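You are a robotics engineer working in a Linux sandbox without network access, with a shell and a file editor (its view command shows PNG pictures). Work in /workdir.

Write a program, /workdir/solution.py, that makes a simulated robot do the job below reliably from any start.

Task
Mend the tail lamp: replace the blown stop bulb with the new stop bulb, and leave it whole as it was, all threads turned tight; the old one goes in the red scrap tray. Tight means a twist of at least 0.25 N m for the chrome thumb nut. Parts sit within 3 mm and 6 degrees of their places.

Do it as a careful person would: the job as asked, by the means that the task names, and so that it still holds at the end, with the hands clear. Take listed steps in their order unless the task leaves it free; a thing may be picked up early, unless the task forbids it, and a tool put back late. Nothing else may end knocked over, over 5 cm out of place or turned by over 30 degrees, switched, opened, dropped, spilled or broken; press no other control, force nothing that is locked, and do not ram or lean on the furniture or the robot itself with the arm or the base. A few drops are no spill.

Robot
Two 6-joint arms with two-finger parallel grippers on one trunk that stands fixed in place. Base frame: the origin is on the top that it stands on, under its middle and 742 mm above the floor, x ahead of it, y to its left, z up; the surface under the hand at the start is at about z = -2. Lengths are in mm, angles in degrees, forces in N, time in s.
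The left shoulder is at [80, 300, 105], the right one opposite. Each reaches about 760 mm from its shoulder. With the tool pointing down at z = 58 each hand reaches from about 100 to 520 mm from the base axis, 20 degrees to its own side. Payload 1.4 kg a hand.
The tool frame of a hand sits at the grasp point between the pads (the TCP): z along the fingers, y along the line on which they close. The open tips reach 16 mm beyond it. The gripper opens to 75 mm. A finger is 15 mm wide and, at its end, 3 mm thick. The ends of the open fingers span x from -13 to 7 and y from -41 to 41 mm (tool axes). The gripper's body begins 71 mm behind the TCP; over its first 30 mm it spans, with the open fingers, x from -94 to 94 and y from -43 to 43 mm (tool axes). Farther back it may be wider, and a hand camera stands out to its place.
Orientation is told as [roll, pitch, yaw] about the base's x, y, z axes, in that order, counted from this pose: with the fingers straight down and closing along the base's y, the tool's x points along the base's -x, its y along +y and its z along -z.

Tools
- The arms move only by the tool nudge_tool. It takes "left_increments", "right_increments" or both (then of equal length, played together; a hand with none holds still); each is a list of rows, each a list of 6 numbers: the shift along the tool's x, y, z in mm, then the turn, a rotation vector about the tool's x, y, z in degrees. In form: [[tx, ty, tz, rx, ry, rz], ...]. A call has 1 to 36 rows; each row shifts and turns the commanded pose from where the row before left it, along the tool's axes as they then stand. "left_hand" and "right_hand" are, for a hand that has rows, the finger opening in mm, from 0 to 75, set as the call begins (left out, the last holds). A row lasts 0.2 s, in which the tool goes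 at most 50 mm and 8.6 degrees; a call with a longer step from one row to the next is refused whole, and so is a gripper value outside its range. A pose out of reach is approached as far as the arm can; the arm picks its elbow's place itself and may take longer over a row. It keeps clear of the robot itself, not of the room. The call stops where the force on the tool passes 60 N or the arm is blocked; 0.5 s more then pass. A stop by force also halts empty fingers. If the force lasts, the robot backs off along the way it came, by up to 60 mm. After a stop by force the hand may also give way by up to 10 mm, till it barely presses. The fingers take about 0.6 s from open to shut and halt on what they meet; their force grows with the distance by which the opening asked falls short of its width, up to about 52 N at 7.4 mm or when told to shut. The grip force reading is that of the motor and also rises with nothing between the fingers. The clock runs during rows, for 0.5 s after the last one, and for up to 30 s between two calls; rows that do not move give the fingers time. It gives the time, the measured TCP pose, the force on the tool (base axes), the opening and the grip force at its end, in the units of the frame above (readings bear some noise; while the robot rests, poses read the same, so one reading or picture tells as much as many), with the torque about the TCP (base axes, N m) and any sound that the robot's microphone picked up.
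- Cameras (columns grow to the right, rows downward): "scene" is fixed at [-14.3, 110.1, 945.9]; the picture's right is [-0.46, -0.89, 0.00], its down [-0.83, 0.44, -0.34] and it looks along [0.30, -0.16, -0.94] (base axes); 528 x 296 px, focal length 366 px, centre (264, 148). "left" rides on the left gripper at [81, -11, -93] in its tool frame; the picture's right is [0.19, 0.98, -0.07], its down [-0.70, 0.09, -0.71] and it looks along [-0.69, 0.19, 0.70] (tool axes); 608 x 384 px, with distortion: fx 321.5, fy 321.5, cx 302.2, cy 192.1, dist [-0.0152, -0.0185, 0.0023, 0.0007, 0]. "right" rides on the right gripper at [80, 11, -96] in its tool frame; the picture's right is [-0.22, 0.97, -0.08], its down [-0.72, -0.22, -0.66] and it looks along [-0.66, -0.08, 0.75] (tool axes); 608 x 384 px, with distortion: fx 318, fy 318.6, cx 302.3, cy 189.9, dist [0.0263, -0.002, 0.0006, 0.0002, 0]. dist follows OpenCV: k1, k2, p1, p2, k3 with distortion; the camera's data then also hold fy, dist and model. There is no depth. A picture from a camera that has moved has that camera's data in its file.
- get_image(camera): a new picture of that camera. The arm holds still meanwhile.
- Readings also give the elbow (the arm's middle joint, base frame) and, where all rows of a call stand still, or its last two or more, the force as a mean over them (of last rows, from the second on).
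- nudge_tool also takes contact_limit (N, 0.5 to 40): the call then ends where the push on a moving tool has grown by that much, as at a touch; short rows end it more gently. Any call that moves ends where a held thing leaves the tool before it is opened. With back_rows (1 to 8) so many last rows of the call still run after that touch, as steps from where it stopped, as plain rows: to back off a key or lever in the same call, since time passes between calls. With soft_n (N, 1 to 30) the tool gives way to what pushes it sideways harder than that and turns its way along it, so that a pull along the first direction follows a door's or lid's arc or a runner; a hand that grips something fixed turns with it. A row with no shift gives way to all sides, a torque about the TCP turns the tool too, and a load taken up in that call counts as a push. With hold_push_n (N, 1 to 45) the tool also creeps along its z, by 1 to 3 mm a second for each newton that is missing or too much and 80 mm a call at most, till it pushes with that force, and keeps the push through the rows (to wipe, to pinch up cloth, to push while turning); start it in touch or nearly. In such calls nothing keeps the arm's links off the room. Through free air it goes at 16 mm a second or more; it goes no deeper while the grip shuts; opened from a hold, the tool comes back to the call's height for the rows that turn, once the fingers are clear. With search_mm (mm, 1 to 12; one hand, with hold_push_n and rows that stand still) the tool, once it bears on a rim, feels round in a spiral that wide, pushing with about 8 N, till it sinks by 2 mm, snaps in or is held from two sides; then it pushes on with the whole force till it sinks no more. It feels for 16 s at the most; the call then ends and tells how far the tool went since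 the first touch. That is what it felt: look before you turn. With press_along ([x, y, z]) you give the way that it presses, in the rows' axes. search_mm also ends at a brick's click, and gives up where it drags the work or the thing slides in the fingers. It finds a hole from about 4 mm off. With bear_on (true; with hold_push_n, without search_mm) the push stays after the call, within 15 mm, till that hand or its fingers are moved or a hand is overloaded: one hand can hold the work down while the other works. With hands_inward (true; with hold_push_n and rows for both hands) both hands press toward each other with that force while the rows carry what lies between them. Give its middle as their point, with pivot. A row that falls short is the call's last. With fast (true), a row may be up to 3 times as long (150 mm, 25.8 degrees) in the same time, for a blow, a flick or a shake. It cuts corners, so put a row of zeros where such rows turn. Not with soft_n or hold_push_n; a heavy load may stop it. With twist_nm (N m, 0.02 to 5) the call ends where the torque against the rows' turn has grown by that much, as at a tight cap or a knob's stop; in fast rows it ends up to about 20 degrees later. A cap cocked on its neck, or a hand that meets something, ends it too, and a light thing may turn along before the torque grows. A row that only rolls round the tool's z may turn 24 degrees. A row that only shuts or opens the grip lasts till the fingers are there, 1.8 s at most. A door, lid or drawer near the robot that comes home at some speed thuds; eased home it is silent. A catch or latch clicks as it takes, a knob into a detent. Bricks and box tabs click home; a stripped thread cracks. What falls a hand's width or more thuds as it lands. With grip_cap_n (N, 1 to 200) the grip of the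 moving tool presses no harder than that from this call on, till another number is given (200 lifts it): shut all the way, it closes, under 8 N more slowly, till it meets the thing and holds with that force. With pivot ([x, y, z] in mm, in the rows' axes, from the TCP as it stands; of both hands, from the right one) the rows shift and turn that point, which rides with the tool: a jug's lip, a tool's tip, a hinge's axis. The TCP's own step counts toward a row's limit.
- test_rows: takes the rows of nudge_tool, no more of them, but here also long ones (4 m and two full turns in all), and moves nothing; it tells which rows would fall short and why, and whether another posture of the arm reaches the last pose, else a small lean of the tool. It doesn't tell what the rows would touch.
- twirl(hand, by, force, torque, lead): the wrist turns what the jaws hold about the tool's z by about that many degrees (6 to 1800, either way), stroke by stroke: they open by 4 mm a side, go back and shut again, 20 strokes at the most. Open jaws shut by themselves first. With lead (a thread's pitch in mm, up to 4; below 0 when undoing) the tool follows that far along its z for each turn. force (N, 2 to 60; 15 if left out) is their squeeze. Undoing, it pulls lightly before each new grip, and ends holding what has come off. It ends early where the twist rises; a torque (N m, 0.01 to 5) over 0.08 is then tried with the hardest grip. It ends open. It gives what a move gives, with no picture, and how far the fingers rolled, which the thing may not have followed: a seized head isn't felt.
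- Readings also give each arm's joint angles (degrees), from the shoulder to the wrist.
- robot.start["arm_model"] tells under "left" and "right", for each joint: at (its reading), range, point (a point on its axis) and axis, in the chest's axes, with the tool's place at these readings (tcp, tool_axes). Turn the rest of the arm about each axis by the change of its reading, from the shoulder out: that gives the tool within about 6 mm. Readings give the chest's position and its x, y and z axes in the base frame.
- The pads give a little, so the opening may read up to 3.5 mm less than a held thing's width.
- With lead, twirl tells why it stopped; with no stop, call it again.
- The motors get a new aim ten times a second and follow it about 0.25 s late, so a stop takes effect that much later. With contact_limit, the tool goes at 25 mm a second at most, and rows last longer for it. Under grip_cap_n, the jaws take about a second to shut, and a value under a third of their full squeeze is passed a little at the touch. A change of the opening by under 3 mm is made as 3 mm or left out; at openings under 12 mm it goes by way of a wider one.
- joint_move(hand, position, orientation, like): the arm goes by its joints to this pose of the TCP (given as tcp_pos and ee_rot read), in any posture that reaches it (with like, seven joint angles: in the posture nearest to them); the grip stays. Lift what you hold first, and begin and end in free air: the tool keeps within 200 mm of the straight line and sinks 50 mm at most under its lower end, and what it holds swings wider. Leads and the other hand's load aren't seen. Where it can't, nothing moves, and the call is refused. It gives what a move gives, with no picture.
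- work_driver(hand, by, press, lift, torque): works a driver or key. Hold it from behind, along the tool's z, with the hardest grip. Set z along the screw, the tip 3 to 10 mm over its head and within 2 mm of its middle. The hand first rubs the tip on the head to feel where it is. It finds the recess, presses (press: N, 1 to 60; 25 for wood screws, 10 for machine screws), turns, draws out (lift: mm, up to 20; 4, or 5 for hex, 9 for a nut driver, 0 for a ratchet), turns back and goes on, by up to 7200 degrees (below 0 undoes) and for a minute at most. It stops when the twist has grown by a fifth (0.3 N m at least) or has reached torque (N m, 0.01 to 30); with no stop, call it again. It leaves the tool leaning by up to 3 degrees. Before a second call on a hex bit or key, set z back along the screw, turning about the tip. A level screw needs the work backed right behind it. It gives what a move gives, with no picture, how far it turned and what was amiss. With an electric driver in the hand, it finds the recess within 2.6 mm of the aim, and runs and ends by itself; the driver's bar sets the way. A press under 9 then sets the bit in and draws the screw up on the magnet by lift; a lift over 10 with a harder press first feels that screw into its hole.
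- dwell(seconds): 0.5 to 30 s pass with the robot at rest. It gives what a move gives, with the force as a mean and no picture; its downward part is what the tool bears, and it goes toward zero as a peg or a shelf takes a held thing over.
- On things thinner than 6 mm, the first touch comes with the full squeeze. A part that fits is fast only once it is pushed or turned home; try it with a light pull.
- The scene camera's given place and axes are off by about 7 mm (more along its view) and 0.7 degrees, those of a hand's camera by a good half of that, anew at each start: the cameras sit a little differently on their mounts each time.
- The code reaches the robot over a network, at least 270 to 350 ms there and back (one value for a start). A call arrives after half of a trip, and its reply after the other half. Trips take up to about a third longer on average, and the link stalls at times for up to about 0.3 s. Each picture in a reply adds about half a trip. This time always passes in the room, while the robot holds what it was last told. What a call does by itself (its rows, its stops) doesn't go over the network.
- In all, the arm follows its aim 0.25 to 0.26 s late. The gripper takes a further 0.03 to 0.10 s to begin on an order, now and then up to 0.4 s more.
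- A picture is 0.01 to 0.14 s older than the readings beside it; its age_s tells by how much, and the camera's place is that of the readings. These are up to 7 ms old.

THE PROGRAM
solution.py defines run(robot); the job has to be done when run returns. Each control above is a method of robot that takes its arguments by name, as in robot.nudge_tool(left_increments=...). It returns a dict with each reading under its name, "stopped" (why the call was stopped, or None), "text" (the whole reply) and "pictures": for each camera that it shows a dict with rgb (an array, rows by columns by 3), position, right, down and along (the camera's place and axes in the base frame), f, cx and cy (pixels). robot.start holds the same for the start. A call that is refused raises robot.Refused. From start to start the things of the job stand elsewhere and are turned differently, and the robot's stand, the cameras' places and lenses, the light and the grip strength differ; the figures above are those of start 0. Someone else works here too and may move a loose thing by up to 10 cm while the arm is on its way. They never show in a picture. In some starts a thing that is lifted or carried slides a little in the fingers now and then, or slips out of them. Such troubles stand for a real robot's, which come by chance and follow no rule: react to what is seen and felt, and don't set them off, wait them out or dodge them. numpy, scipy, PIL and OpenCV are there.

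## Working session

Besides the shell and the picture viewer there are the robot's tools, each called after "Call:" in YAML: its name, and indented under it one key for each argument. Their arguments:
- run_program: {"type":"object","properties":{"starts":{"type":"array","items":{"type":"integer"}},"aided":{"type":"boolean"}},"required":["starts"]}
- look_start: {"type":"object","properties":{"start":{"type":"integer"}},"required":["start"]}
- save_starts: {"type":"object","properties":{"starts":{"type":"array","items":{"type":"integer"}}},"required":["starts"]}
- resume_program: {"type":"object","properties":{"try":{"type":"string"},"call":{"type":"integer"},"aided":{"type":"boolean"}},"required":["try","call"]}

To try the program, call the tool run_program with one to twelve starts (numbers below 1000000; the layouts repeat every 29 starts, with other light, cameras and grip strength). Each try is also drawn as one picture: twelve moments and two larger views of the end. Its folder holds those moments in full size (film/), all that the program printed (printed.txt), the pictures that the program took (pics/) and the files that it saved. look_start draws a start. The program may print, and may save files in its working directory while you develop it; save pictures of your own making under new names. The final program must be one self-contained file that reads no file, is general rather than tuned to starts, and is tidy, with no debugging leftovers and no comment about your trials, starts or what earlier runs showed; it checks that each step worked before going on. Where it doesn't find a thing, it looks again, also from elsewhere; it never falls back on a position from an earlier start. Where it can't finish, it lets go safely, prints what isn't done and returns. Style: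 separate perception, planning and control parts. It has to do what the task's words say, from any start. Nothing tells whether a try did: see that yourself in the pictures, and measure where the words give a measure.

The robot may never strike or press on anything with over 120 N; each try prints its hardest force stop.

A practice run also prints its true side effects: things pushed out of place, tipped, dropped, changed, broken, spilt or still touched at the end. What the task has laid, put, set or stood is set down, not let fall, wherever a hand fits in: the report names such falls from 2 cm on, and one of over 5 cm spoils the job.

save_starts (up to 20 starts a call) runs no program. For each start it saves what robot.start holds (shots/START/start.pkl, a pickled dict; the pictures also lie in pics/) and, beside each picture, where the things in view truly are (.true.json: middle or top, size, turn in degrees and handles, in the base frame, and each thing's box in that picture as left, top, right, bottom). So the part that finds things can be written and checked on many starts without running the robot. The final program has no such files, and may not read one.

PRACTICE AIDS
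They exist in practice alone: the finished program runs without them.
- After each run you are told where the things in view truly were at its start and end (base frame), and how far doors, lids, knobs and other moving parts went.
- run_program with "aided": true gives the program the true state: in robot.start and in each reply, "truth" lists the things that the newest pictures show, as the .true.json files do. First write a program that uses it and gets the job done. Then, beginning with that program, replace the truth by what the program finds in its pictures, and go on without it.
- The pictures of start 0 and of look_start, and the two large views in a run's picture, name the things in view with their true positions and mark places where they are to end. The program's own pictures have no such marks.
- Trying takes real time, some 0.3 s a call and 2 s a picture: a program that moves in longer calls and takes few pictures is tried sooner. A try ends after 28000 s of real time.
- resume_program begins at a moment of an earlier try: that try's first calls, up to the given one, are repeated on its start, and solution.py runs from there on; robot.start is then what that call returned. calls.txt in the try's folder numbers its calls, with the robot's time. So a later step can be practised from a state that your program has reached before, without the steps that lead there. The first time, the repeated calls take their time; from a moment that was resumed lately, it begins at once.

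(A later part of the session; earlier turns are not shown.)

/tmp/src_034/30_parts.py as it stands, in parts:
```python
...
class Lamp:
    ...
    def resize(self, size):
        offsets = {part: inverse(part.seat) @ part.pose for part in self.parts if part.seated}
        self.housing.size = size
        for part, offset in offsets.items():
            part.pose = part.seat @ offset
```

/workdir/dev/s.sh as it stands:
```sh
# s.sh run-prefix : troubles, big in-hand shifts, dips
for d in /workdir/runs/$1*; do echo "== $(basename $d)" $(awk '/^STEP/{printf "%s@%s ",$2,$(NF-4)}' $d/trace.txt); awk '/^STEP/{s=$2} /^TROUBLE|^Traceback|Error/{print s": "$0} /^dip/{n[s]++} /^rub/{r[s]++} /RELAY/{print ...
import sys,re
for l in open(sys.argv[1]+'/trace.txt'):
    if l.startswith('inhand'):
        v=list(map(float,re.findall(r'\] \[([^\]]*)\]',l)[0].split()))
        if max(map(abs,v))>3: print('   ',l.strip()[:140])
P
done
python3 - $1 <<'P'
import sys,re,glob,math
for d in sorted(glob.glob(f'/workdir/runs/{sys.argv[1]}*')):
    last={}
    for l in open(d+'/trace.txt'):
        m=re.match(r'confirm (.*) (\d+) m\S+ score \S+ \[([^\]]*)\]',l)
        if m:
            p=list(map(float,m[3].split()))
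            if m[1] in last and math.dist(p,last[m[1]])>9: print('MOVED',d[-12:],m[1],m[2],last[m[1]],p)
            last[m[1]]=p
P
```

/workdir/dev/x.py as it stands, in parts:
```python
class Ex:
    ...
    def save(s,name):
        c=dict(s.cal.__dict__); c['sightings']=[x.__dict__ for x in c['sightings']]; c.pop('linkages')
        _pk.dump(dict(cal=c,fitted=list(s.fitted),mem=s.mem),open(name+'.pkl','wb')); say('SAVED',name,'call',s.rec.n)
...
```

```bash
cd /workdir && cat > dev/pm.py <<'E'
import sys,glob
from PIL import Image,ImageDraw
run,cols,scale=sys.argv[1],int(sys.argv[2]),float(sys.argv[3])
ims=[]
for a in sys.argv[4:]:
    n,*crop=a.split(':')
    f=glob.glob(f'/workdir/runs/{run}/pics/{int(n):03d}_*.png')[0]
    im=Image.open(f).convert('RGB')
    if crop: im=im.crop(tuple(map(int,crop[0].split(','))))
    im=im.resize((int(im.width*scale),int(im.height*scale)),Image.LANCZOS)
    ImageDraw.Draw(im).text((3,3),n,fill=(255,255,0)); ims.append(im)
w=max(i.width for i in ims);h=max(i.height for i in ims)
o=Image.new('RGB',(w*cols,h*((len(ims)+cols-1)//cols)))
for k,i in enumerate(ims): o.paste(i,(k%cols*w,k//cols*h))
o.save('/workdir/dev/m.png')
E
python dev/pm.py 035_start306 4 0.6 510 512 517 532 540 549 557 570 578 588 599 605 607 609 621 624 630 639 641 643; tail -330 runs/035_start306/calls.txt | grep -n get_image | awk '{print $1,$2}' | tr '\n' ';'
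```

```text
1:445 1161.6;3:447 1165.4;5:449 1168.1;7:451 1172.1;9:453 1204.2;17:461 1218.6;19:463 1224.1;23:467 1230.5;38:482 1264.7;46:490 1282.3;54:498 1299.5;62:506 1317.0;75:519 1341.6;83:527 1359.6;92:536 1379.5;103:547 1403.2;109:553 1413.9;111:555 1417.0;113:557 1420.5;124:568 1438.4;127:571 1443.5;133:577 1452.6;142:586 1473.3;144:588 1477.1;146:590 1481.5;148:592 1485.3;150:594 1488.0;152:596 1491.5;154:598 1523.4;163:607 1539.5;165:609 1544.8;170:614 1552.5;186:630 1588.2;193:637 1604.8;203:647 1624.3;213:657 1643.7;222:666 1662.7;233:677 1684.8;245:689 1716.2;247:691 1720.1;249:693 1724.6;251:695 1728.8;253:697 1731.8;255:699 1735.5;258:702 1770.5;268:712 1787.5;270:714 1790.6;273:717 1795.6;284:728 1818.9;286:730 1822.6;288:732 1827.0;290:734 1831.2;292:736 1834.4;294:738 1838.2;296:740 1870.1;306:750 1886.9;308:752 1892.2;314:758 1900.8;325:769 1923.4;327:771 1926.9;329:773 1931.4;
```

View /workdir/dev/m.png

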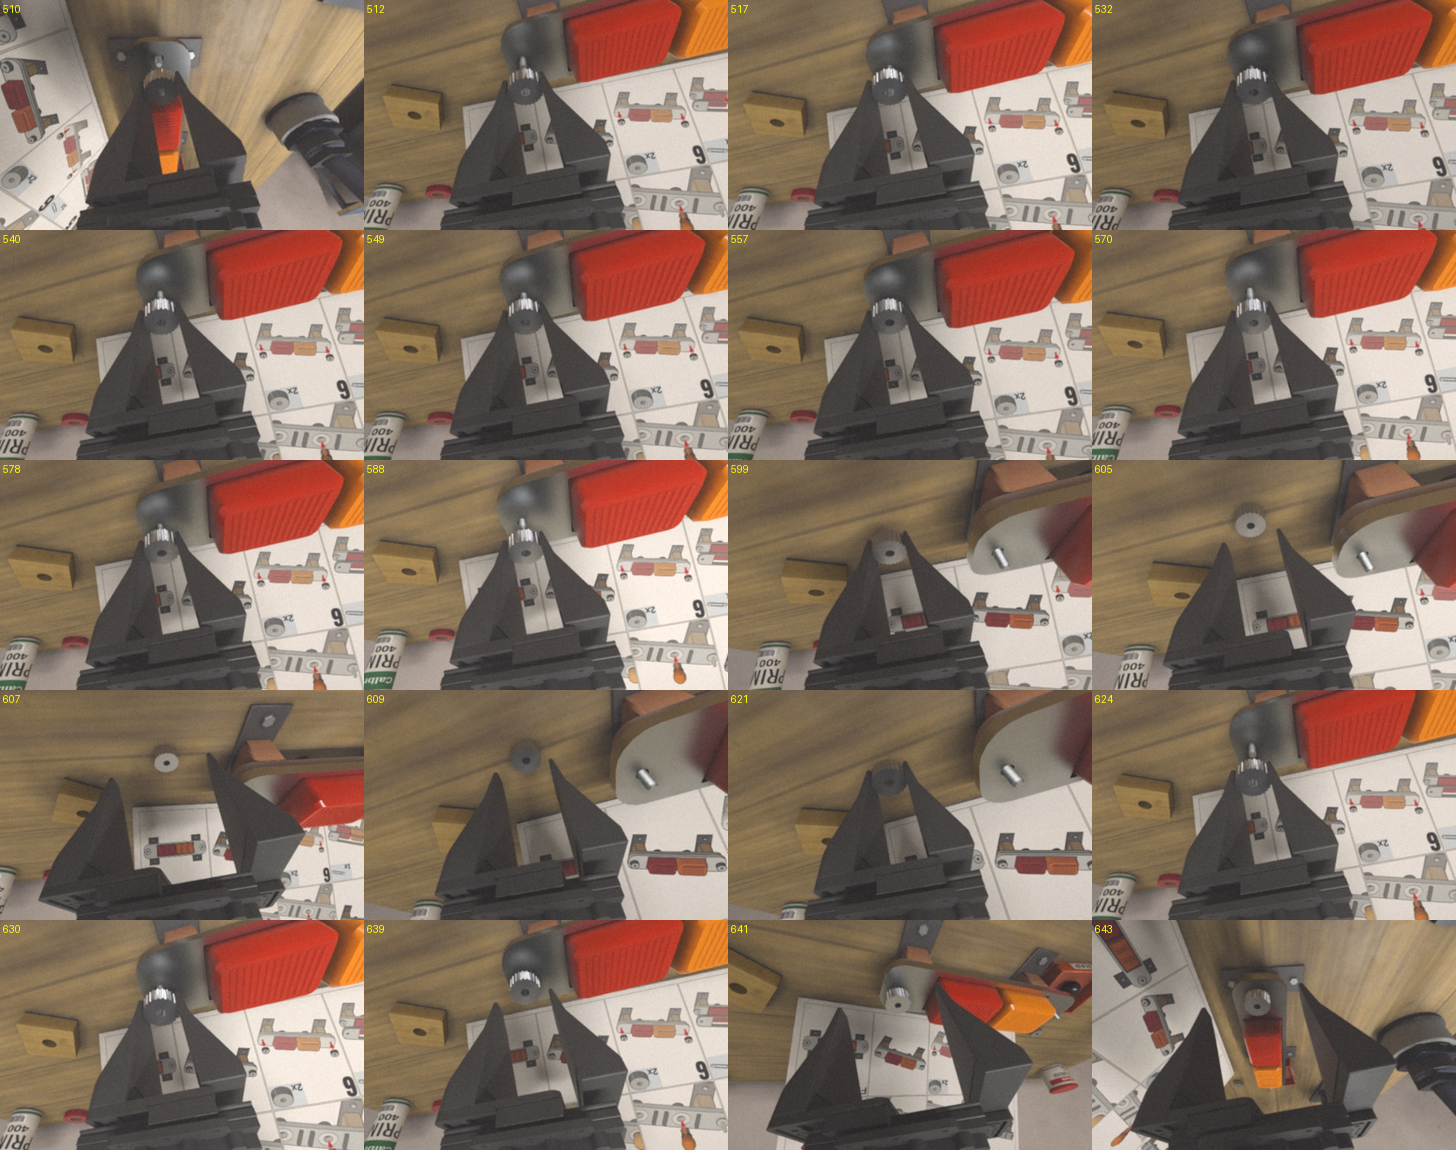

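```bash
cd /workdir && python - <<'E'
from PIL import Image
import glob
for r in ('297','301'):
    print(sorted(glob.glob(f'runs/035_start{r}/film/*'))[-4:])
ims=[Image.open(f'runs/035_start{r}/film.png').crop((0,600,640,1000)) for r in ('297','301')]
o=Image.new('RGB',(1280,400))
for k,i in enumerate(ims): o.paste(i,(640*k,0))
o.save('dev/m.png')
E
cat src/50_bench.py; grep -n "class Nut" -A60 src/30_parts.py; sh mk.sh
```

```text
['runs/035_start297/film/08_1137s.png', 'runs/035_start297/film/09_1336s.png', 'runs/035_start297/film/10_1563s.png', 'runs/035_start297/film/11_1807s.png']
['runs/035_start301/film/08_1075s.png', 'runs/035_start301/film/09_1264s.png', 'runs/035_start301/film/10_1485s.png', 'runs/035_start301/film/11_1648s.png']
# ======================================================================
# Perception: all that is known of the bench
# ======================================================================

class Bench:
    """Keeps track of the hands, the lamp, the loose things and the clutter, picture by picture."""

    def __init__(self, mounts, lamp):
        self.calibration = Calibration(mounts, lamp)
        self.lamp, self.tray = Lamp(self.calibration.lamp), Tray("scrap tray")
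        self.colours, self.clutter = {}, None

    def things(self, but=None):
        """The things whose places are known, other than what a hand holds."""
        return [thing for thing in [self.lamp.housing, self.tray] + self.lamp.parts
                if thing is not but and thing.pose is not None and thing.in_hand is None]

    def bulk(self, but=None, margin=0.0):
        return sum((thing.bulk(margin).at(thing.pose) for thing in self.things(but)), Shape())

    def mast(self):
        """The camera mast between the arms, as rods."""
        foot, collar, top = apply(self.calibration.stand, [[-10, 0, 0], [-10, 0, 48], [-30, 0, 500]])
        return [(foot, collar, 56), (collar, top, 30)]

    def scene_view(self, picture, joints):
        """The fixed camera's view, set right by where it shows the lamp."""
        view = View("scene", picture, self.calibration.stand @ picture.stated)
        fit = view.fit(self.lamp.shape(), self.lamp.housing.pose, [15, 15, 0.01, 0.01, 0.01, 1])
        if fit.match > 0.3:
            view.camera = self.lamp.housing.pose @ inverse(fit.place)
        rods = self.mast() + [r for side in SIDES for r in self.calibration.linkages[side].rods(joints[side])]
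        view.robot = sum((rod(a, b, radius + 10) for a, b, radius in rods), Shape()).at(inverse(view.camera))
        return view

    def hand_view(self, side, picture, joints, opening, load):
        linkages, mount = self.calibration.linkages, self.calibration.mounts[side]
        camera = linkages[side].tool_pose(joints[side]) @ mount
        hand = hand_bulk(opening) + (load.bulk(1.5).at(load.in_hand) if load else Shape())
        rods = self.mast() + [r for s in SIDES for r in linkages[s].rods(joints[s])[:2 if s == side else 4]]
        body = sum((rod(*r) for r in rods if distance_to_rod(camera[:3, 3], *r) > 25), Shape())
        return View(side, picture, camera, hand.at(inverse(mount)) + body.at(inverse(camera)), joints[side])

    def fit_lamp(self, view):
        return Fit(view.picture, self.lamp.shape(), *self.calibration.expect(view.name, view.joints), view.robot)

    def sight(self, view):
        """Learns what it can from the lamp in a hand's view; returns the tool's present play."""
        fit, play = self.fit_lamp(view), np.zeros(6)
        if fit.count > 60 and fit.match > 0.31 + 10 / fit.count:
            play = self.calibration.add(view.name, view.joints, fit)
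            self.lamp.resize(self.calibration.size)
        self.place_camera(view, play)
        return play

    def place_camera(self, view, play=np.zeros(6)):
        tool = self.calibration.linkages[view.name].tool_pose(view.joints) @ from_step(play)
        view.camera = tool @ self.calibration.mounts[view.name]

    def calibrate(self, views):
        """Takes in the first views, the plainest one first."""
        fits = [self.fit_lamp(view) for view in views]
        for index in np.argsort([(0.35 - fit.match) * fit.count for fit in fits]):
            self.sight(views[index])
        for view in views:
            self.place_camera(view)

    def learn_colours(self, views):
        for name in {view.name for view in views}:
            self.colours[name] = BenchColour([view for view in views if view.name == name], self.bulk())

    def map_clutter(self, views):
        self.clutter = Clutter(views, self.colours, self.bulk(margin=3), self.calibration.stand, self.calibration.lamp)

    def note(self, thing, place, view):
        """Takes in where a view shows a thing, and what else it shows of the bench."""
        thing.turn_up(place)
        self.clutter.fill_in(view, self.colours[view.name], self.bulk(margin=3))

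    def search(self, thing, view):
        others = self.bulk(but=thing, margin=1) + self.clutter.leaflet
        return Search(view, thing, self.colours[view.name].bare(view), others)

    def leads(self, thing, views):
        """Points where the views show something like the thing, the likeliest first."""
        found = [c for view in views for c in self.search(thing, view).candidates((200, 0), 640)]
        leads = []
        while found:
            best, _ = max(found, key=lambda c: sum(score ** 3 for place, score in found if distance(place, c[0]) < 30))
            leads.append(best[:3, 3])
            found = [c for c in found if distance(c[0], best) > 50]
        return leads

    def follow_load(self, part, view, opening):
        """Finds how a part lies in the fingers now; tells whether it was seen."""
        tool = view.camera @ inverse(self.calibration.mounts[view.name])
        view = View(view.name, view.picture, view.camera, hand_bulk(opening).at(inverse(view.camera) @ tool))
        pads = inverse(part.in_hand) @ shift(z=9)
        fits = [view.fit(part.shape, tool @ part.in_hand, part.steadied(spread_about(pads, np.multiply(part.SLACK, k))),
                         self.bulk()) for k in (1, [3, 1, 3, 1, 4, 1])]
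        best = fits[1] if fits[1].merit > fits[0].merit + 0.06 else fits[0]
        if best.sure:
            part.in_hand = inverse(tool) @ best.pose
        return best.sure

    def height_in_seat(self, part, view, expected):
        """How far above its seat a part is seen, square over it; None if it isn't seen so."""
        spread = part.steadied(np.diag(part.PLAY))
        fit = view.fit(part.shape, raised(part.seat, expected), spread, self.bulk(but=part))
        offset = step_between(part.seat, fit.pose)
        square = np.linalg.norm(offset[:2]) < 2.8 and np.linalg.norm(offset[3:]) < 5
        return offset[2] if fit.sure and square and self.search(part, view).has_colour(fit.pose) else None

    def hunt(self, part, views):
        """The pose of a part that has fallen on the lamp, by its edges in several views; or None."""
        others = self.lamp.shape().at(self.lamp.housing.pose).blank()
        others += self.lamp.amber_lens.bulk(1).at(self.lamp.amber_lens.pose)
        wide, tight = (part.steadied(spread_about(shift(*part.middle), np.repeat(sigmas, 3)))
                       for sigmas in ((8, 9 - part.SPAN / 25), (0.9, 1.5)))
        fits = [view.fit(part.shape, guess, wide, others, 2)
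                for view, guess in zip(itertools.cycle(views), part.mishaps(300))]
        searches = [self.search(part, view) for view in views]

        def possible(place):
            gaps = np.min([thing.distance(apply(place, part.cloud())) for thing in self.things(but=part)], axis=0)
            return np.mean(gaps < 0) < 0.3 and all(search.has_colour(place) for search in searches)

        best, most, tried = None, 15.0 * len(views), []
        for fit in sorted(fits, key=lambda fit: -fit.evidence):
            marks = apply(fit.pose, [part.middle, part.middle + 20 * Z])
            if len(tried) == 30 or any(np.abs(marks - other).max() < 3 for other in tried):
                continue
            tried.append(marks)
            for second in views:
                place = second.fit(part.shape, fit.pose, np.hstack([2 * fit.doubt, tight]), others, 2).pose
                again = [view.fit(part.shape, place, tight, others, 1) for view in views]
                evidence = sum(f.evidence for f in again if f.count)
                if evidence > max(most, 0.18 * sum(f.count + 10 for f in again)) and possible(place):
                    best, most = place, evidence
        return best

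    def is_bare(self, view, points):
        """Whether nothing shows on the bench at those of the points that are in sight."""
        valid = view.uncovered(self.bulk(margin=2))
        covered = view.read(valid * self.colours[view.name].covered(view), points)
        return (covered > 0.7).sum() < 3 + 0.01 * len(points)


253:class Nut(Part):
254-    """A chrome thumb nut: a knurled disc on a short collar."""
255-
256-    BOXES = [((-11.5, -11.5, 0), (11.5, 11.5, 14.9))]
257-    INSIDE = np.vstack([[0, 0, 8], ring(8.5, 14.9, corners=10), ring(6, 6, corners=6)])
258-    AROUND = ring(24, 7.5, corners=16)
259-    WAYS, YAW_STEP, PROOF, TUMBLES = 12, 360, 0.6, [(Y, 180), (Y, 90)]
260-    WIDTH, SQUEEZE, GRIP_HEIGHT, ROOM = 24.8, 30.0, 19.5, 14.0
261-    SEAT_HEIGHT, RISE, ENTRY, LANDING, PITCH = 61.7, 30.0, 10.9, 5.5, 0.9
262-    SLACK, PLAY = (1.2, 0.5, 1.2, 0.7, 2, 0.1), (0.5, 0.5, 2.5, 0.7, 0.7, 0)
263-
264-    def outline(self):
265-        bore = Shape.line(ring(3.2, 14.9)) + Shape.line(ring(3.2), -Z)
266-        return lathed((12.15, 4.4), (12.15, 14.9)) + lathed((6.7, 0), (7.1, 4.4)) + bore
267-
268-
269-class Surround(Part):
270-    """The chrome frame that goes over both studs and holds the lenses down."""
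271-
272-    BOXES = [((-129, -29, 0), (-77, 29, 9)), ((77, -29, 0), (129, 29, 9)),
273-             ((-77, -29, 0), (77, -23, 9)), ((-77, 23, 0), (77, 29, 9))]
274-    INSIDE = np.vstack([lattice([100, 86, 120, -86, -100, -120], [0, -17, 17], [9]),
275-                        lattice([-60, -20, 20, 60], [-26, 26], [5])])
276-    AROUND = np.vstack([lattice([-65, -40, 0, 40, 65], [-10, 10], [5]), lattice([-143, 143], [-12, 12], [5]),
277-                        lattice([-110, -60, 0, 60, 110], [-41, 41], [5])])
278-    YAW_STEP, STANDOFF, DOUBT = 3, 30.0, (4, 4, 2.2, 0.5, 0.5, 3)
279-    WIDTH, SQUEEZE, GRIP_HEIGHT = 57.7, 40.0, 17.5
280-    SEAT_HEIGHT, RISE, ENTRY, SPAN = 52.7, 46.0, 19.5, Housing.STUD_X
281-    SLACK, PLAY = (1.5, 0.5, 1.2, 0.7, 1.5, 0.7), (0.7, 0.7, 3, 1, 1, 0.4)
282-
283-    def outline(self):
284-        holes = [Shape.line(ring(3.6, 9, end * Housing.STUD_X)) for end in (1, -1)]
285-        return sum(holes, block(130, 28.85, 0, 9, 20) + Shape.line(oblong(77.45, 23.4, 9)))
286-
287-
288-class Lens(Part):
289-    """A hollow dome with a thin flange; two ribs on the housing keep it in place."""
290-
291-    BOXES = [((-38, -24, 0), (38, 24, 37.45))]
292-    INSIDE = lattice([0, -29, 29], [0, -16, 16], [18, 4, 33])
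293-    AROUND = np.vstack([lattice([-62, 62], [-15, 0, 15], [18]), lattice([-28, -10, 10, 28], [-48, 48], [18])])
294-    TUMBLES = [(Y, 180), (Y, 94), (X, 97)]
295-    WIDTH, SQUEEZE, GRIP_HEIGHT, ROOM = 45.0, 20.0, 26.0, 20.0
296-    SEAT_HEIGHT, RISE, ENTRY, SPAN, PRECISION = 49.6, 44.0, 6.0, 36.0, 0.5
297-    SLACK, PLAY = (1.5, 0.5, 1.2, 1, 2, 1), (1.5, 1.5, 2.5, 2.5, 2.5, 2)
298-
299-    def outline(self):
300-        dome = Shape.solid(oblong(36.5, 23.35, 0, 7.1), oblong(36, 21.9, 32.7, 7.1), oblong(32.9, 19, 37.45, 5.1),
301-                           crease=100)
302-        flange = oblong(38.6, 25.9, 0.7, 2.7)
303-        return dome + Shape.line(flange) + Shape.line(flange, -Z)
304-
305-    @property
306-    def on_side(self):
307-        return abs(self.pose[2, 1]) > 0.75
308-
309-    @property
310-    def width(self):
311-        """Unless it is upright, the fingers may meet its flange."""
312-        return self.size * (38 if self.on_side else self.WIDTH if self.pose[2, 2] > 0.85 else 48.5)
313-
```

View /workdir/dev/m.png

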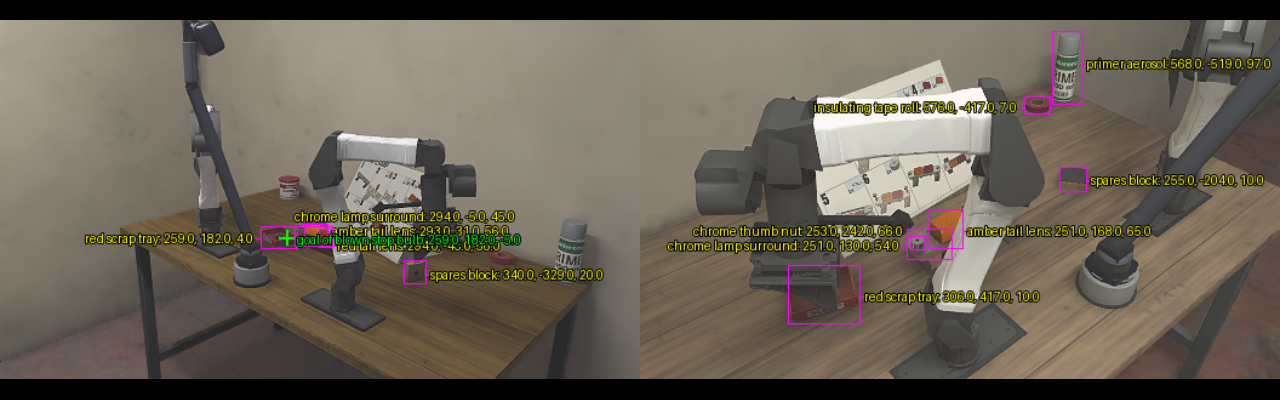

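Call:
run_program:
  starts: [306,219]
  aided: true

```text
start 306: the program ran to its end; ended at 1780 s after 646 calls; force stops 0; side effects: none; picture: runs/036_start306/film.png
truly, at the start (base frame, mm): amber tail lens middle [273.0, 37.0, 67.0], turned -83.0 degrees; red tail lens middle [283.0, -49.0, 67.0], turned -83.0 degrees; chrome lamp surround middle [278.0, -6.0, 54.0], turned -83.0 degrees; new stop bulb middle [207.0, -314.0, 3.0], turned -133.0 degrees; chrome thumb nut middle [263.0, 119.0, 69.0], turned 111.0 degrees; chrome thumb nut middle [292.0, -131.0, 69.0], turned -15.0 degrees; red scrap tray inside top [246.0, 179.0, -4.0], turned -72.0 degrees; spares block middle [378.0, -305.0, 5.0], turned -116.0 degrees; red scrap tray middle [246.0, 179.0, 5.0], turned -72.0 degrees; tail lamp leaflet middle [480.0, -14.0, 133.0], turned -86.0 degrees; bearing grease tub middle [526.0, 614.0, 36.0], turned -87.0 degrees; insulating tape roll middle [707.0, -449.0, 1.0], turned -74.0 degrees; primer aerosol middle [650.0, -556.0, 89.0], turned -83.0 degrees
truly, at the end (base frame, mm): amber tail lens middle [273.0, 37.0, 67.0], turned -83.0 degrees; red tail lens middle [283.0, -50.0, 67.0], turned -83.0 degrees; chrome lamp surround middle [278.0, -7.0, 54.0], turned -83.0 degrees; chrome thumb nut middle [263.0, 119.0, 67.0], turned -16.0 degrees; chrome thumb nut middle [292.0, -131.0, 67.0], turned -165.0 degrees; blown stop bulb middle [243.0, 178.0, 8.0], turned -53.0 degrees; red scrap tray inside top [246.0, 179.0, -4.0], turned -72.0 degrees; spares block middle [378.0, -305.0, 5.0], turned -116.0 degrees; red scrap tray middle [246.0, 179.0, 5.0], turned -72.0 degrees; bearing grease tub middle [526.0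, 614.0, 36.0], turned -87.0 degrees

start 219: the program ran to its end; ended at 1410 s after 536 calls; force stops 0; side effects: none; picture: runs/036_start219/film.png
truly, at the start (base frame, mm): amber tail lens middle [273.0, 37.0, 67.0], turned -83.0 degrees; red tail lens middle [283.0, -49.0, 67.0], turned -83.0 degrees; chrome lamp surround middle [278.0, -6.0, 54.0], turned -83.0 degrees; new stop bulb middle [210.0, -315.0, 3.0], turned -134.0 degrees; chrome thumb nut middle [263.0, 119.0, 69.0], turned 111.0 degrees; chrome thumb nut middle [292.0, -131.0, 69.0], turned -15.0 degrees; red scrap tray inside top [246.0, 179.0, -4.0], turned -72.0 degrees; spares block middle [378.0, -305.0, 5.0], turned -116.0 degrees; red scrap tray middle [246.0, 179.0, 5.0], turned -72.0 degrees; tail lamp leaflet middle [483.0, -14.0, 133.0], turned -85.0 degrees; bearing grease tub middle [526.0, 614.0, 36.0], turned -87.0 degrees; insulating tape roll middle [707.0, -449.0, 1.0], turned -74.0 degrees; primer aerosol middle [650.0, -556.0, 89.0], turned -83.0 degrees
truly, at the end (base frame, mm): amber tail lens middle [272.0, 37.0, 67.0], turned -83.0 degrees; red tail lens middle [283.0, -49.0, 67.0], turned -83.0 degrees; chrome lamp surround middle [616.0, -343.0, -3.0], turned -173.0 degrees; chrome thumb nut middle [344.0, 286.0, 0.0], turned 171.0 degrees; chrome thumb nut middle [290.0, -203.0, 0.0], turned -100.0 degrees; blown stop bulb middle [246.0, 178.0, 8.0], turned -58.0 degrees; red scrap tray inside top [246.0, 179.0, -4.0], turned -72.0 degrees; spares block middle [378.0, -305.0, 5.0], turned -116.0 degrees; red scrap tray middle [246.0, 179.0, 5.0], turned -72.0 degrees; bearing grease tub middle [526.0, 614.0, 36.0], turned -87.0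 degrees
Not done: put back the surround, and what follows it (the surround can't be brought to its place as it is held).
```

```bash
cd /workdir && sh dev/s.sh 036; cat dev/t.sh; sh dev/t.sh 036_start306 9 | cut -c1-170 | head -90
```

```text
== 036_start219 0@0 1@91 2@162 3@248 4@273 5@294 6@318 7@367 8@399
8: TROUBLE 476 the surround does not show in the fingers
8: TROUBLE 478 the right arm was held up
8: TROUBLE 480 the right arm was held up
8: TROUBLE 482 the right arm was held up
8: TROUBLE 484 the right arm was held up
8: TROUBLE 502 there is no room for the surround
8: TROUBLE 512 there is no room for the surround
8: TROUBLE 523 there is no room for the surround
8: TROUBLE 525 the right arm was held up
8: TROUBLE 530 the right arm was held up
8: TROUBLE 530 the surround can't be brought to its place as it is held
dips6=1/1 dips7=1/2 dips8=3/3 
    inhand surround [(0.36, 300), (0.57, 252)] [  0.77   0.17   1.47  -0.11 -14.62   1.26]  ERR [  8.5 -54.1  13.4] ttilt 14
    inhand surround [(0.26, 404), (0.44, 259)] [ -1.39  -0.25   0.56  -0.49 -15.23  -0.04]  ERR [  5.8 -50.6  11.5] ttilt 14
== 036_start306 0@0 1@39 2@119 3@199 4@218 5@236 6@263 7@334 8@369 9@397 10@507 11@645
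dips6=3/3 dips7=2/2 dips8=1/1 dips9=1/1 dips10=3/3 
    inhand surround [(0.71, 347), (0.71, 347)] [-0.18 -0.07 -3.32 -0.29  0.11 -0.11]  ERR [ 0.6 -0.8 -0.4] ttilt 1
    inhand new bulb [(0.42, 98), (0.47, 94)] [ 0.03 -0.08 -2.33  1.16 -4.22  0.  ]  ERR [ 0.2 -1.8 -0.1] ttilt 6
    inhand new bulb [(0.58, 95), (0.55, 95)] [ 1.04  0.03  0.47 -1.33 -4.92 -0.  ]  ERR [ 0.2 -0.5  1.2] ttilt 2
    inhand red lens [(0.55, 192), (0.55, 191)] [ 0.83  0.02 -4.54  0.28 -1.58  0.11]  ERR [ 0.6 -0.5  0.2] ttilt 1
MOVED 036_start219 surround 404 [120.6, -29.4, 0.9] [143.0, -33.9, 0.1]
# t.sh run [from-step] : high-level trace
awk -v s="${2:-0}" '/^STEP/{on=($2>=s)} on' /workdir/runs/$1/trace.txt | grep -v '^  settled' | grep -v '^  #[^>]*$' | cut -c1-${3:-200}
STEP 9 put back the nut at the red end call 397 t 1055.1 cpu 144
sight 400 right m0.62/203 play [ 0.87  0.34 -0.75 -0.07 -0.17 -0.14] size 284.2 z 7.3
confirm nut at the red end 400 m0.54 score 0.89 [ 290.1 -199.8    1.4] tilt 0.2 yaw -0.0  ERR [-1.1 -1.5  1. ] ttilt 0
carry nut at the red end right 6.0 direct [ 290.  -199.8   20.9] tilt 0.2 yaw -0.0 0.2 s
sight 402 right m0.59/244 play [ 0.14  1.26  0.29 -0.23 -0.01  0.13] size 284.2 z 7.1
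confirm nut at the red end 402 m0.48/84 score 0.88 [ 289.6 -198.     0.9] tilt 0.1 yaw -0.0 [-0.5  1.8 -0.4]  ERR [-1.6  0.3  0.6] ttilt 0
sight 411 right m0.60/237 play [-0.05  1.16  0.07 -0.22 -0.07  0.11] size 284.3 z 7.0
inhand nut at the red end [(0.62, 74), (0.62, 67)] [ 0.26 -0.15 -0.11 -0.05  1.17 -0.  ]  ERR [-0.7  0.2 -0.2] ttilt 0
sight 414 right m0.63/222 play [-0.02  0.11 -0.33 -0.03  0.05  0.12] size 284.2 z 7.0
inhand nut at the red end [(0.69, 74), (0.7, 73)] [-0.53  0.07  0.36  0.11  0.8  -0.  ]  ERR [-1.5  0.4  1. ] ttilt 2
hover nut at the red end [ 290.5 -126.2   67.4] tilt 0.0 yaw 6.0 q [32. 11. 96. 72. 89. 26.]
sight 420 right m0.65/228 play [ 0.03 -0.17  0.24 -0.    0.05  0.37] size 284.2 z 7.0
inhand nut at the red end [(0.67, 73), (0.69, 75)] [-0.24  0.16  0.29  0.28  0.2  -0.  ]  ERR [-1.9 -0.1  0.4] ttilt 2
dip 4 calls [ 1.27  0.95 13.14  0.06 -0.  ] [-1.6 -0.8  2.4]
rub 1 calls [-1.7   0.19  7.89  1.83 -0.  ] [-0.7 -1.9  0.5]
ease at [-1.29  0.59  7.86  0.43 -0.  ] [2.8 0.3 5.5]
release nut at the red end [ 289.1 -125.7   75.6] tilt 0.4 yaw 6.5 vs seat [-1.39  0.5   8.16]
sight 431 right m0.53/246 play [0.46 0.39 0.12 0.01 0.05 0.08] size 284.3 z 7.0
inseat nut at the red end 431 m0.58/84  [-0.49 -0.2   6.74 -0.42  0.03 -0.  ]  ERR [ 0.3  0.6 -1.1] ttilt 0
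stroke right [ 10. 210.] [ 290.5 -126.2   87. ] tilt 0.0 yaw -84.0
sight 433 right m0.43/359 play [-0.5  -0.42  0.33 -0.12 -0.4  -0.25] size 284.3 z 7.0
inseat nut at the red end 433 m0.59/88  [-0.32 -0.01  7.93  0.15 -0.66 -0.  ]  ERR [0.4 0.5 0.1] ttilt 0
  #498 nudge twist_nm=0.2 right=28 t=1367.6 [ 292.7 -131.3   78.5] [ -0.4   1.5 -60.9] [-2.1 -0.4 -0.4] w 25.5 28.6 >> stopped in row 27 (right hand): the torque grew by 
  #503 nudge twist_nm=0.35 right=28 t=1380.6 [ 292.2 -133.3   77.8] [  0.6  -0.6 121.7] [-0.8  1.3 -0.2] w 25.5 51.1 >> stopped in row 4 (right hand): the torque grew by 
sight 507 right m0.50/282 play [-0.73 -0.42 -0.45 -0.25  0.28 -0.46] size 284.3 z 7.0
inseat nut at the red end 507 m0.64/82  [-0.2   0.14  0.99 -0.08 -0.79 -0.  ]  ERR [0.6 0.4 1.1] ttilt 0
STEP 10 put back the nut at the amber end call 507 t 1385.1 cpu 156
sight 510 left m0.53/25 play [0. 0. 0. 0. 0. 0.] size 284.3 z 7.0
confirm nut at the amber end 510 m0.66 score 0.89 [359.  258.2   0.6] tilt 0.2 yaw 0.0  ERR [1.6 0.3 0.3] ttilt 0
carry nut at the amber end left 6.4 direct [358.9 258.2  20.1] tilt 0.2 yaw 90.0 0.1 s
sight 512 left m0.00/0 play [0. 0. 0. 0. 0. 0.] size 284.3 z 7.0
confirm nut at the amber end 512 m0.72/87 score 0.88 [359.3 259.1   1. ] tilt 0.1 yaw 90.0 [0.3 0.9 0.3]  ERR [2.  1.1 0.6] ttilt 0
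sight 521 left m0.00/0 play [0. 0. 0. 0. 0. 0.] size 284.3 z 7.0
inhand nut at the amber end [(0.66, 70), (0.66, 70)] [-0.78 -0.03 -0.32 -0.09  0.5   0.  ]  ERR [1.8 0.6 1.2] ttilt 1
sight 524 left m0.69/327 play [ 0.16  0.99 -0.97 -0.05  0.17 -0.28] size 284.3 z 7.2
inhand nut at the amber end [(0.75, 74), (0.73, 73)] [-0.31  0.05  0.36 -0.03  0.12 -0.  ]  ERR [-1.6  0.9  1.3] ttilt 1
hover nut at the amber end [264.3 123.9  67.5] tilt 0.0 yaw 6.0 q [34.  8. 99. 74. 88. 43.]
sight 530 left m0.69/302 play [ 0.32  0.8  -0.82 -0.05 -0.01 -0.11] size 284.4 z 7.5
inhand nut at the amber end [(0.63, 73), (0.64, 73)] [ 0.04  0.05  0.03 -0.03  0.09  0.  ]  ERR [-1.5  1.2  1.1] ttilt 2
dip 1 calls [-0.39 -1.49 14.22  0.6   0.  ] [-2.5  1.7  2.8]
rub 1 calls [ 5.72 -4.76 10.22  0.21 -0.  ] [1.2 0.2 1.4]
ease at [ 5.72 -4.76 10.22  0.21 -0.  ] [1.2 0.2 1.4]
sight 538 left m0.69/301 play [ 0.73 -0.29 -0.68 -0.    0.07  0.01] size 284.4 z 7.7
inhand nut at the amber end [(0.62, 73), (0.64, 72)] [-0.21 -0.15  0.3  -0.11  0.04 -0.  ]  ERR [-2.3  1.2  1.7] ttilt 1
dip 4 calls [ 2.3  -0.79 14.57  0.78 -0.  ] [-1.8  1.7  4.6]
rub 1 calls [ 3.6  -5.01 14.32  1.11 -0.  ] [ 1.8 -0.8  7.6]
ease at [ 3.6  -5.01 14.32  1.11 -0.  ] [ 1.8 -0.8  7.6]
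sight 550 left m0.71/300 play [-0.03  0.52 -0.65 -0.02  0.15 -0.18] size 284.4 z 7.8
inhand nut at the amber end [(0.58, 73), (0.61, 73)] [-0.06  0.02 -0.06  0.05  0.49  0.  ]  ERR [-2.2  0.9  2.4] ttilt 1
dip 3 calls [ 0.2   0.36 14.68  0.49 -0.  ] [-0.9  0.7  2.2]
rub 1 calls [-1.93  1.02  9.68  1.98  0.  ] [1.8 0.  2.2]
ease at [-1.73  0.6   9.28  0.23  0.  ] [ 2.5 -1.5  4.7]
release nut at the amber end [262.2 124.3  77.1] tilt 0.2 yaw 5.8 vs seat [-2.14  0.4   9.57]
sight 560 left m0.63/355 play [-0.07  0.27 -0.24 -0.04  0.12 -0.18] size 284.4 z 7.8
inseat nut at the amber end 560 m0.73/87  [-0.93 -0.84  7.85  0.01 -0.58  0.  ]  ERR [-0.4  0.9  0. ] ttilt 0
sight 562 left m0.70/429 play [ 0.86  0.41  0.37 -0.11 -0.28  0.07] size 284.4 z 7.8
inseat nut at the amber end 562 m0.73/71  [-0.47 -0.03  6.84  0.23 -0.21 -0.  ]  ERR [ 0.4  0.4 -1. ] ttilt 0
stroke left [290. 490.] [264.3 123.9  87. ] tilt 0.0 yaw -84.0
sight 565 left m0.52/281 play [ 0.66  0.04 -0.32  0.11  0.23 -0.27] size 284.4 z 7.8
inseat nut at the amber end 565 m0.64/87  [-0.37 -0.98  7.38 -0.13 -0.29  0.  ]  ERR [-0.5  0.3 -0.5] ttilt 0
  #636 nudge twist_nm=0.2 left=28 t=1755.5 [260.6 121.7  76.2] [  -1.3   -2.8 -137.3] [-0.7  1.   0.2] w 25.5 26.1 >> stopped in row 27 (left hand): the torque grew by th
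  #641 nudge twist_nm=0.35 left=28 t=1769.1 [263.8 118.8  79. ] [ 1.1  2.6 40.4] [ 0.2 -1.1  1.1] w 26.0 51.3 >> stopped in row 6 (left hand): the torque grew by the amou
sight 645 left m0.59/232 play [-0.44 -0.35 -0.4  -0.31 -0.08 -0.07] size 284.4 z 7.7
inseat nut at the amber end 645 m0.61/87  [-0.11 -1.07  1.17  0.13 -0.11  0.  ]  ERR [-0.6 -0.   1.3] ttilt 0
STEP 11 draw the hands back call 645 t 1773.5 cpu 172
END 646
```

```bash
cd /workdir && sh dev/t.sh 036_start219 8 | cut -c1-170 | head -90
```

```text
STEP 8 put back the surround call 399 t 1098.0 cpu 164
sight 402 right m0.63/405 play [ 0.75 -0.33 -0.19 -0.07  0.04 -0.04] size 283.3 z 6.8
confirm surround 402 m0.77 score 0.86 [120.6 -29.4   0.9] tilt 0.1 yaw -83.8  ERR [-0.1  0.2  0.4] ttilt 0
carry surround right 8.3 direct [120.8 -31.1  19.3] tilt 10.1 yaw 96.2 0.0 s
sight 404 right m0.59/223 play [ 1.05 -0.66 -0.3   0.02  0.03  0.07] size 283.3 z 7.0
confirm surround 404 m0.67/404 score 0.11 [143.  -33.9   0.1] tilt 1.1 yaw -83.8 [22.4 -4.5 -0.8]  ERR [  7.  -55.3  -0.5] ttilt 0
sight 414 right m0.60/234 play [ 0.96 -0.5   0.15 -0.06  0.18  0.07] size 283.3 z 7.0
inhand surround [(0.58, 388), (0.58, 387)] [ 1.66  0.18  0.4  -0.11  0.41 -0.61]  ERR [  6.  -56.8   0. ] ttilt 1
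sight 417 right m0.41/304 play [ 0.28  0.81  0.1  -0.    0.01 -0.29] size 283.4 z 7.0
inhand surround [(0.63, 389), (0.63, 389)] [ 0.11  0.04 -0.14  0.34 -0.25 -0.14]  ERR [  6.1 -56.1  -0.3] ttilt 1
hover surround [250.8 -22.   57.4] tilt 0.0 yaw -83.6 q [ 54.  20.  81.  71.  82. -42.]
sight 423 right m0.54/152 play [ 0.54 -0.72  0.06 -0.1   0.08 -0.03] size 283.4 z 7.0
inhand surround [(0.64, 387), (0.64, 386)] [ 0.9   0.04  0.1  -0.29 -0.5   0.05]  ERR [  7.6 -57.1  -0.8] ttilt 0
dip 4 calls [ 0.21  1.03 27.41  0.45  0.12] [-3.2 -3.5 13.1]
rub 1 calls [ 1.42  1.07 27.32  0.61  0.02] [-1.1 -1.1 16.5]
ease at [ 1.42  1.07 27.32  0.61  0.02] [-1.1 -1.1 16.5]
sight 435 right m0.57/152 play [ 0.08 -0.95 -0.83 -0.14 -0.11 -0.09] size 283.3 z 7.0
inhand surround [(0.36, 300), (0.57, 252)] [  0.77   0.17   1.47  -0.11 -14.62   1.26]  ERR [  8.5 -54.1  13.4] ttilt 14
dip 17 calls [ 1.75  1.43 23.56  0.25  0.15] [-1.6 -2.1 22.5]
rub 1 calls [-0.32  1.18 21.74  0.53  0.42] [-1.2 -2.  23.5]
ease at [-0.32  1.18 21.74  0.53  0.42] [-1.2 -2.  23.5]
sight 460 right m0.44/141 play [-0.75 -1.6  -1.29  0.05 -0.52 -0.06] size 283.4 z 6.9
inhand surround [(0.26, 404), (0.44, 259)] [ -1.39  -0.25   0.56  -0.49 -15.23  -0.04]  ERR [  5.8 -50.6  11.5] ttilt 14
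dip 8 calls [ 1.18  2.11 22.97  1.39  0.16] [-3.3 -3.1 21.4]
rub 1 calls [-0.01  2.53 21.87  1.62  0.56] [-2.  -2.7 21.9]
ease at [-0.01  2.53 21.87  1.62  0.56] [-2.  -2.7 21.9]
sight 476 right m0.34/142 play [0. 0. 0. 0. 0. 0.] size 283.4 z 6.9
inhand surround [(0.13, 113), (0.23, 145)] [0. 0. 0. 0. 0. 0.]  ERR [  3.4 -52.4   9. ] ttilt 14
TROUBLE 476 the surround does not show in the fingers
ease at [-0.5   4.2  36.35  7.51 -0.66] [-1.5  6.5 -5.9]
TROUBLE 478 the right arm was held up
ease at [ 0.05  9.82 55.01 21.28 -0.85] [ -1.9   8.6 -11.1]
TROUBLE 480 the right arm was held up
ease at [-9.09 -9.82 90.87 29.48 -1.66] [-1.7 -1.2 -4.1]
TROUBLE 482 the right arm was held up
  #483 nudge right=6 t=1271.7 [268.7 -23.6 126. ] [13.5 -7.  84.1] [1.8 0.9 1.8] w 62.4 39.4 >> right hand out of reach, approached as far as the arm can: row 1 (row 1: j
ease at [-11.12 -17.37  59.1   36.12  -1.94] [1.8 0.9 1.8]
TROUBLE 484 the right arm was held up
sight 490 right m0.00/0 play [0. 0. 0. 0. 0. 0.] size 283.4 z 6.9
inhand surround [(0.27, 344), (0.28, 339)] [0. 0. 0. 0. 0. 0.]  ERR [-49.1  10.7 -17.3] ttilt 18
hover surround [ 350. -460.    0.] tilt 0.0 yaw 171.4 q [-29.  -5. 133.  13.  76. -15.]
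sight 494 right m0.67/213 play [ 0.02 -1.09  0.11 -0.17  0.22 -0.06] size 283.4 z 6.8
inhand surround [(0.17, 409), (0.26, 339)] [0. 0. 0. 0. 0. 0.]  ERR [  8.  -50.6 -15.5] ttilt 16
hover surround [120. -30.   0.] tilt 0.0 yaw -83.6 q [ 64. -15. 141.  20.  69. -26.]
sight 496 right m0.70/179 play [-0.67 -0.97  0.28 -0.13  0.29  0.01] size 283.6 z 6.8
inhand surround [(0.39, 387), (0.24, 342)] [0. 0. 0. 0. 0. 0.]  ERR [  6.7 -49.4 -17.3] ttilt 18
hover surround [130. -90.   0.] tilt 0.0 yaw -83.6 q [ 53. -27. 147.  27.  63. -35.]
sight 500 right m0.00/0 play [0. 0. 0. 0. 0. 0.] size 283.6 z 6.8
inhand surround [(0.26, 378), (0.33, 344)] [0. 0. 0. 0. 0. 0.]  ERR [-49.   -3.4 -17. ] ttilt 18
hover surround [ 270. -470.    0.] tilt 0.0 yaw -173.6 q [-45. -12. 137.  29.  58. -44.]
sight 502 right m0.65/39 play [0. 0. 0. 0. 0. 0.] size 283.6 z 6.8
inhand surround [(0.23, 376), (0.23, 322)] [0. 0. 0. 0. 0. 0.]  ERR [-46.4 -18.2 -16.2] ttilt 18
hover surround [ 180. -480.    0.] tilt 0.0 yaw -158.6 q [-69.  -9. 134.  56.  50. -90.]
TROUBLE 502 there is no room for the surround
sight 504 right m0.00/0 play [0. 0. 0. 0. 0. 0.] size 283.6 z 6.8
inhand surround [(0.32, 345), (0.25, 353)] [0. 0. 0. 0. 0. 0.]  ERR [-49.4   9.  -15.4] ttilt 18
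hover surround [ 140. -570.    0.] tilt 0.0 yaw 171.4 q [-83.  -5. 131.  44.  51. -70.]
sight 506 right m0.00/0 play [0. 0. 0. 0. 0. 0.] size 283.6 z 6.8
inhand surround [(0.26, 372), (0.27, 338)] [0. 0. 0. 0. 0. 0.]  ERR [-48.3   9.8 -15. ] ttilt 18
hover surround [ 200. -580.    0.] tilt 0.0 yaw 171.4 q [-72.  -2. 128.  34.  54. -55.]
sight 508 right m0.00/0 play [0. 0. 0. 0. 0. 0.] size 283.6 z 6.8
inhand surround [(0.31, 356), (0.27, 333)] [0. 0. 0. 0. 0. 0.]  ERR [-49.   -3.4 -14.7] ttilt 17
hover surround [ 260. -570.    0.] tilt 0.0 yaw -173.6 q [-61.   6. 120.  36.  53. -60.]
sight 510 right m0.00/0 play [0. 0. 0. 0. 0. 0.] size 283.6 z 6.8
inhand surround [(0.35, 388), (0.18, 335)] [0. 0. 0. 0. 0. 0.]  ERR [-49.5   7.9 -14.7] ttilt 17
hover surround [ 100. -620.    0.] tilt 0.0 yaw 171.4 q [-92.   7. 117.  50.  50. -81.]
sight 512 right m0.00/0 play [0. 0. 0. 0. 0. 0.] size 283.6 z 6.8
inhand surround [(0.32, 379), (0.4, 370)] [0. 0. 0. 0. 0. 0.]  ERR [-48.8  -3.6 -14.6] ttilt 18
hover surround [ 170. -640.    0.] tilt 0.0 yaw -173.6 q [-81.  17. 105.  56.  49. -85.]
TROUBLE 512 there is no room for the surround
sight 514 right m0.00/0 play [0. 0. 0. 0. 0. 0.] size 283.6 z 6.8
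inhand surround [(0.21, 382), (0.19, 333)] [0. 0. 0. 0. 0. 0.]  ERR [-40.6 -28.5 -15.3] ttilt 18
hover surround [ 320. -630.    0.] tilt 0.0 yaw -143.6 q [-59.  38.  72.  74.  49. -96.]
sight 516 right m0.61/17 play [0. 0. 0. 0. 0. 0.] size 283.6 z 6.8
inhand surround [(0.21, 376), (0.28, 357)] [0. 0. 0. 0. 0. 0.]  ERR [-31.2 -37.8 -16.8] ttilt 18
hover surround [ 390. -550.    0.] tilt 0.0 yaw -128.6 q [-44.  39.  71.  75.  49. -97.]
sight 518 right m0.00/0 play [0. 0. 0. 0. 0. 0.] size 283.6 z 6.8
inhand surround [(0.28, 355), (0.31, 328)] [0. 0. 0. 0. 0. 0.]  ERR [-30.7 -38.4 -16.7] ttilt 18
hover surround [ 450. -480.    0.] tilt 0.0 yaw -128.6 q [-32.  37.  76.  63.  49. -81.]
sight 520 right m0.00/0 play [0. 0. 0. 0. 0. 0.] size 283.6 z 6.8
inhand surround [(0.25, 392), (0.2, 328)] [0. 0. 0. 0. 0. 0.]  ERR [-47.1 -18.1 -15.2] ttilt 18
hover surround [ 400. -620.    0.] tilt 0.0 yaw -158.6 q [-49.  37.  77.  51.  51. -65.]
sight 523 right m0.00/0 play [0. 0. 0. 0. 0. 0.] size 283.6 z 6.8
inhand surround [(0.17, 373), (0.3, 319)] [0. 0. 0. 0. 0. 0.]  ERR [-31.6 -39.  -16.5] ttilt 17
hover surround [ 510. -460.    0.] tilt 0.0 yaw -128.6 q [-26.  45.  59.  64.  51. -73.]
TROUBLE 523 there is no room for the surround
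ease at [ 288.36 -337.08  -34.46   11.78  -86.46] [-3.4 -1.4  2.5]
TROUBLE 525 the right arm was held up
sight 528 right m0.00/0 play [0. 0. 0. 0. 0. 0.] size 283.6 z 6.8
inhand surround [(0.19, 364), (0.32, 341)] [0. 0. 0. 0. 0. 0.]  ERR [-44.6 -16.8 -23.9] ttilt 26
```

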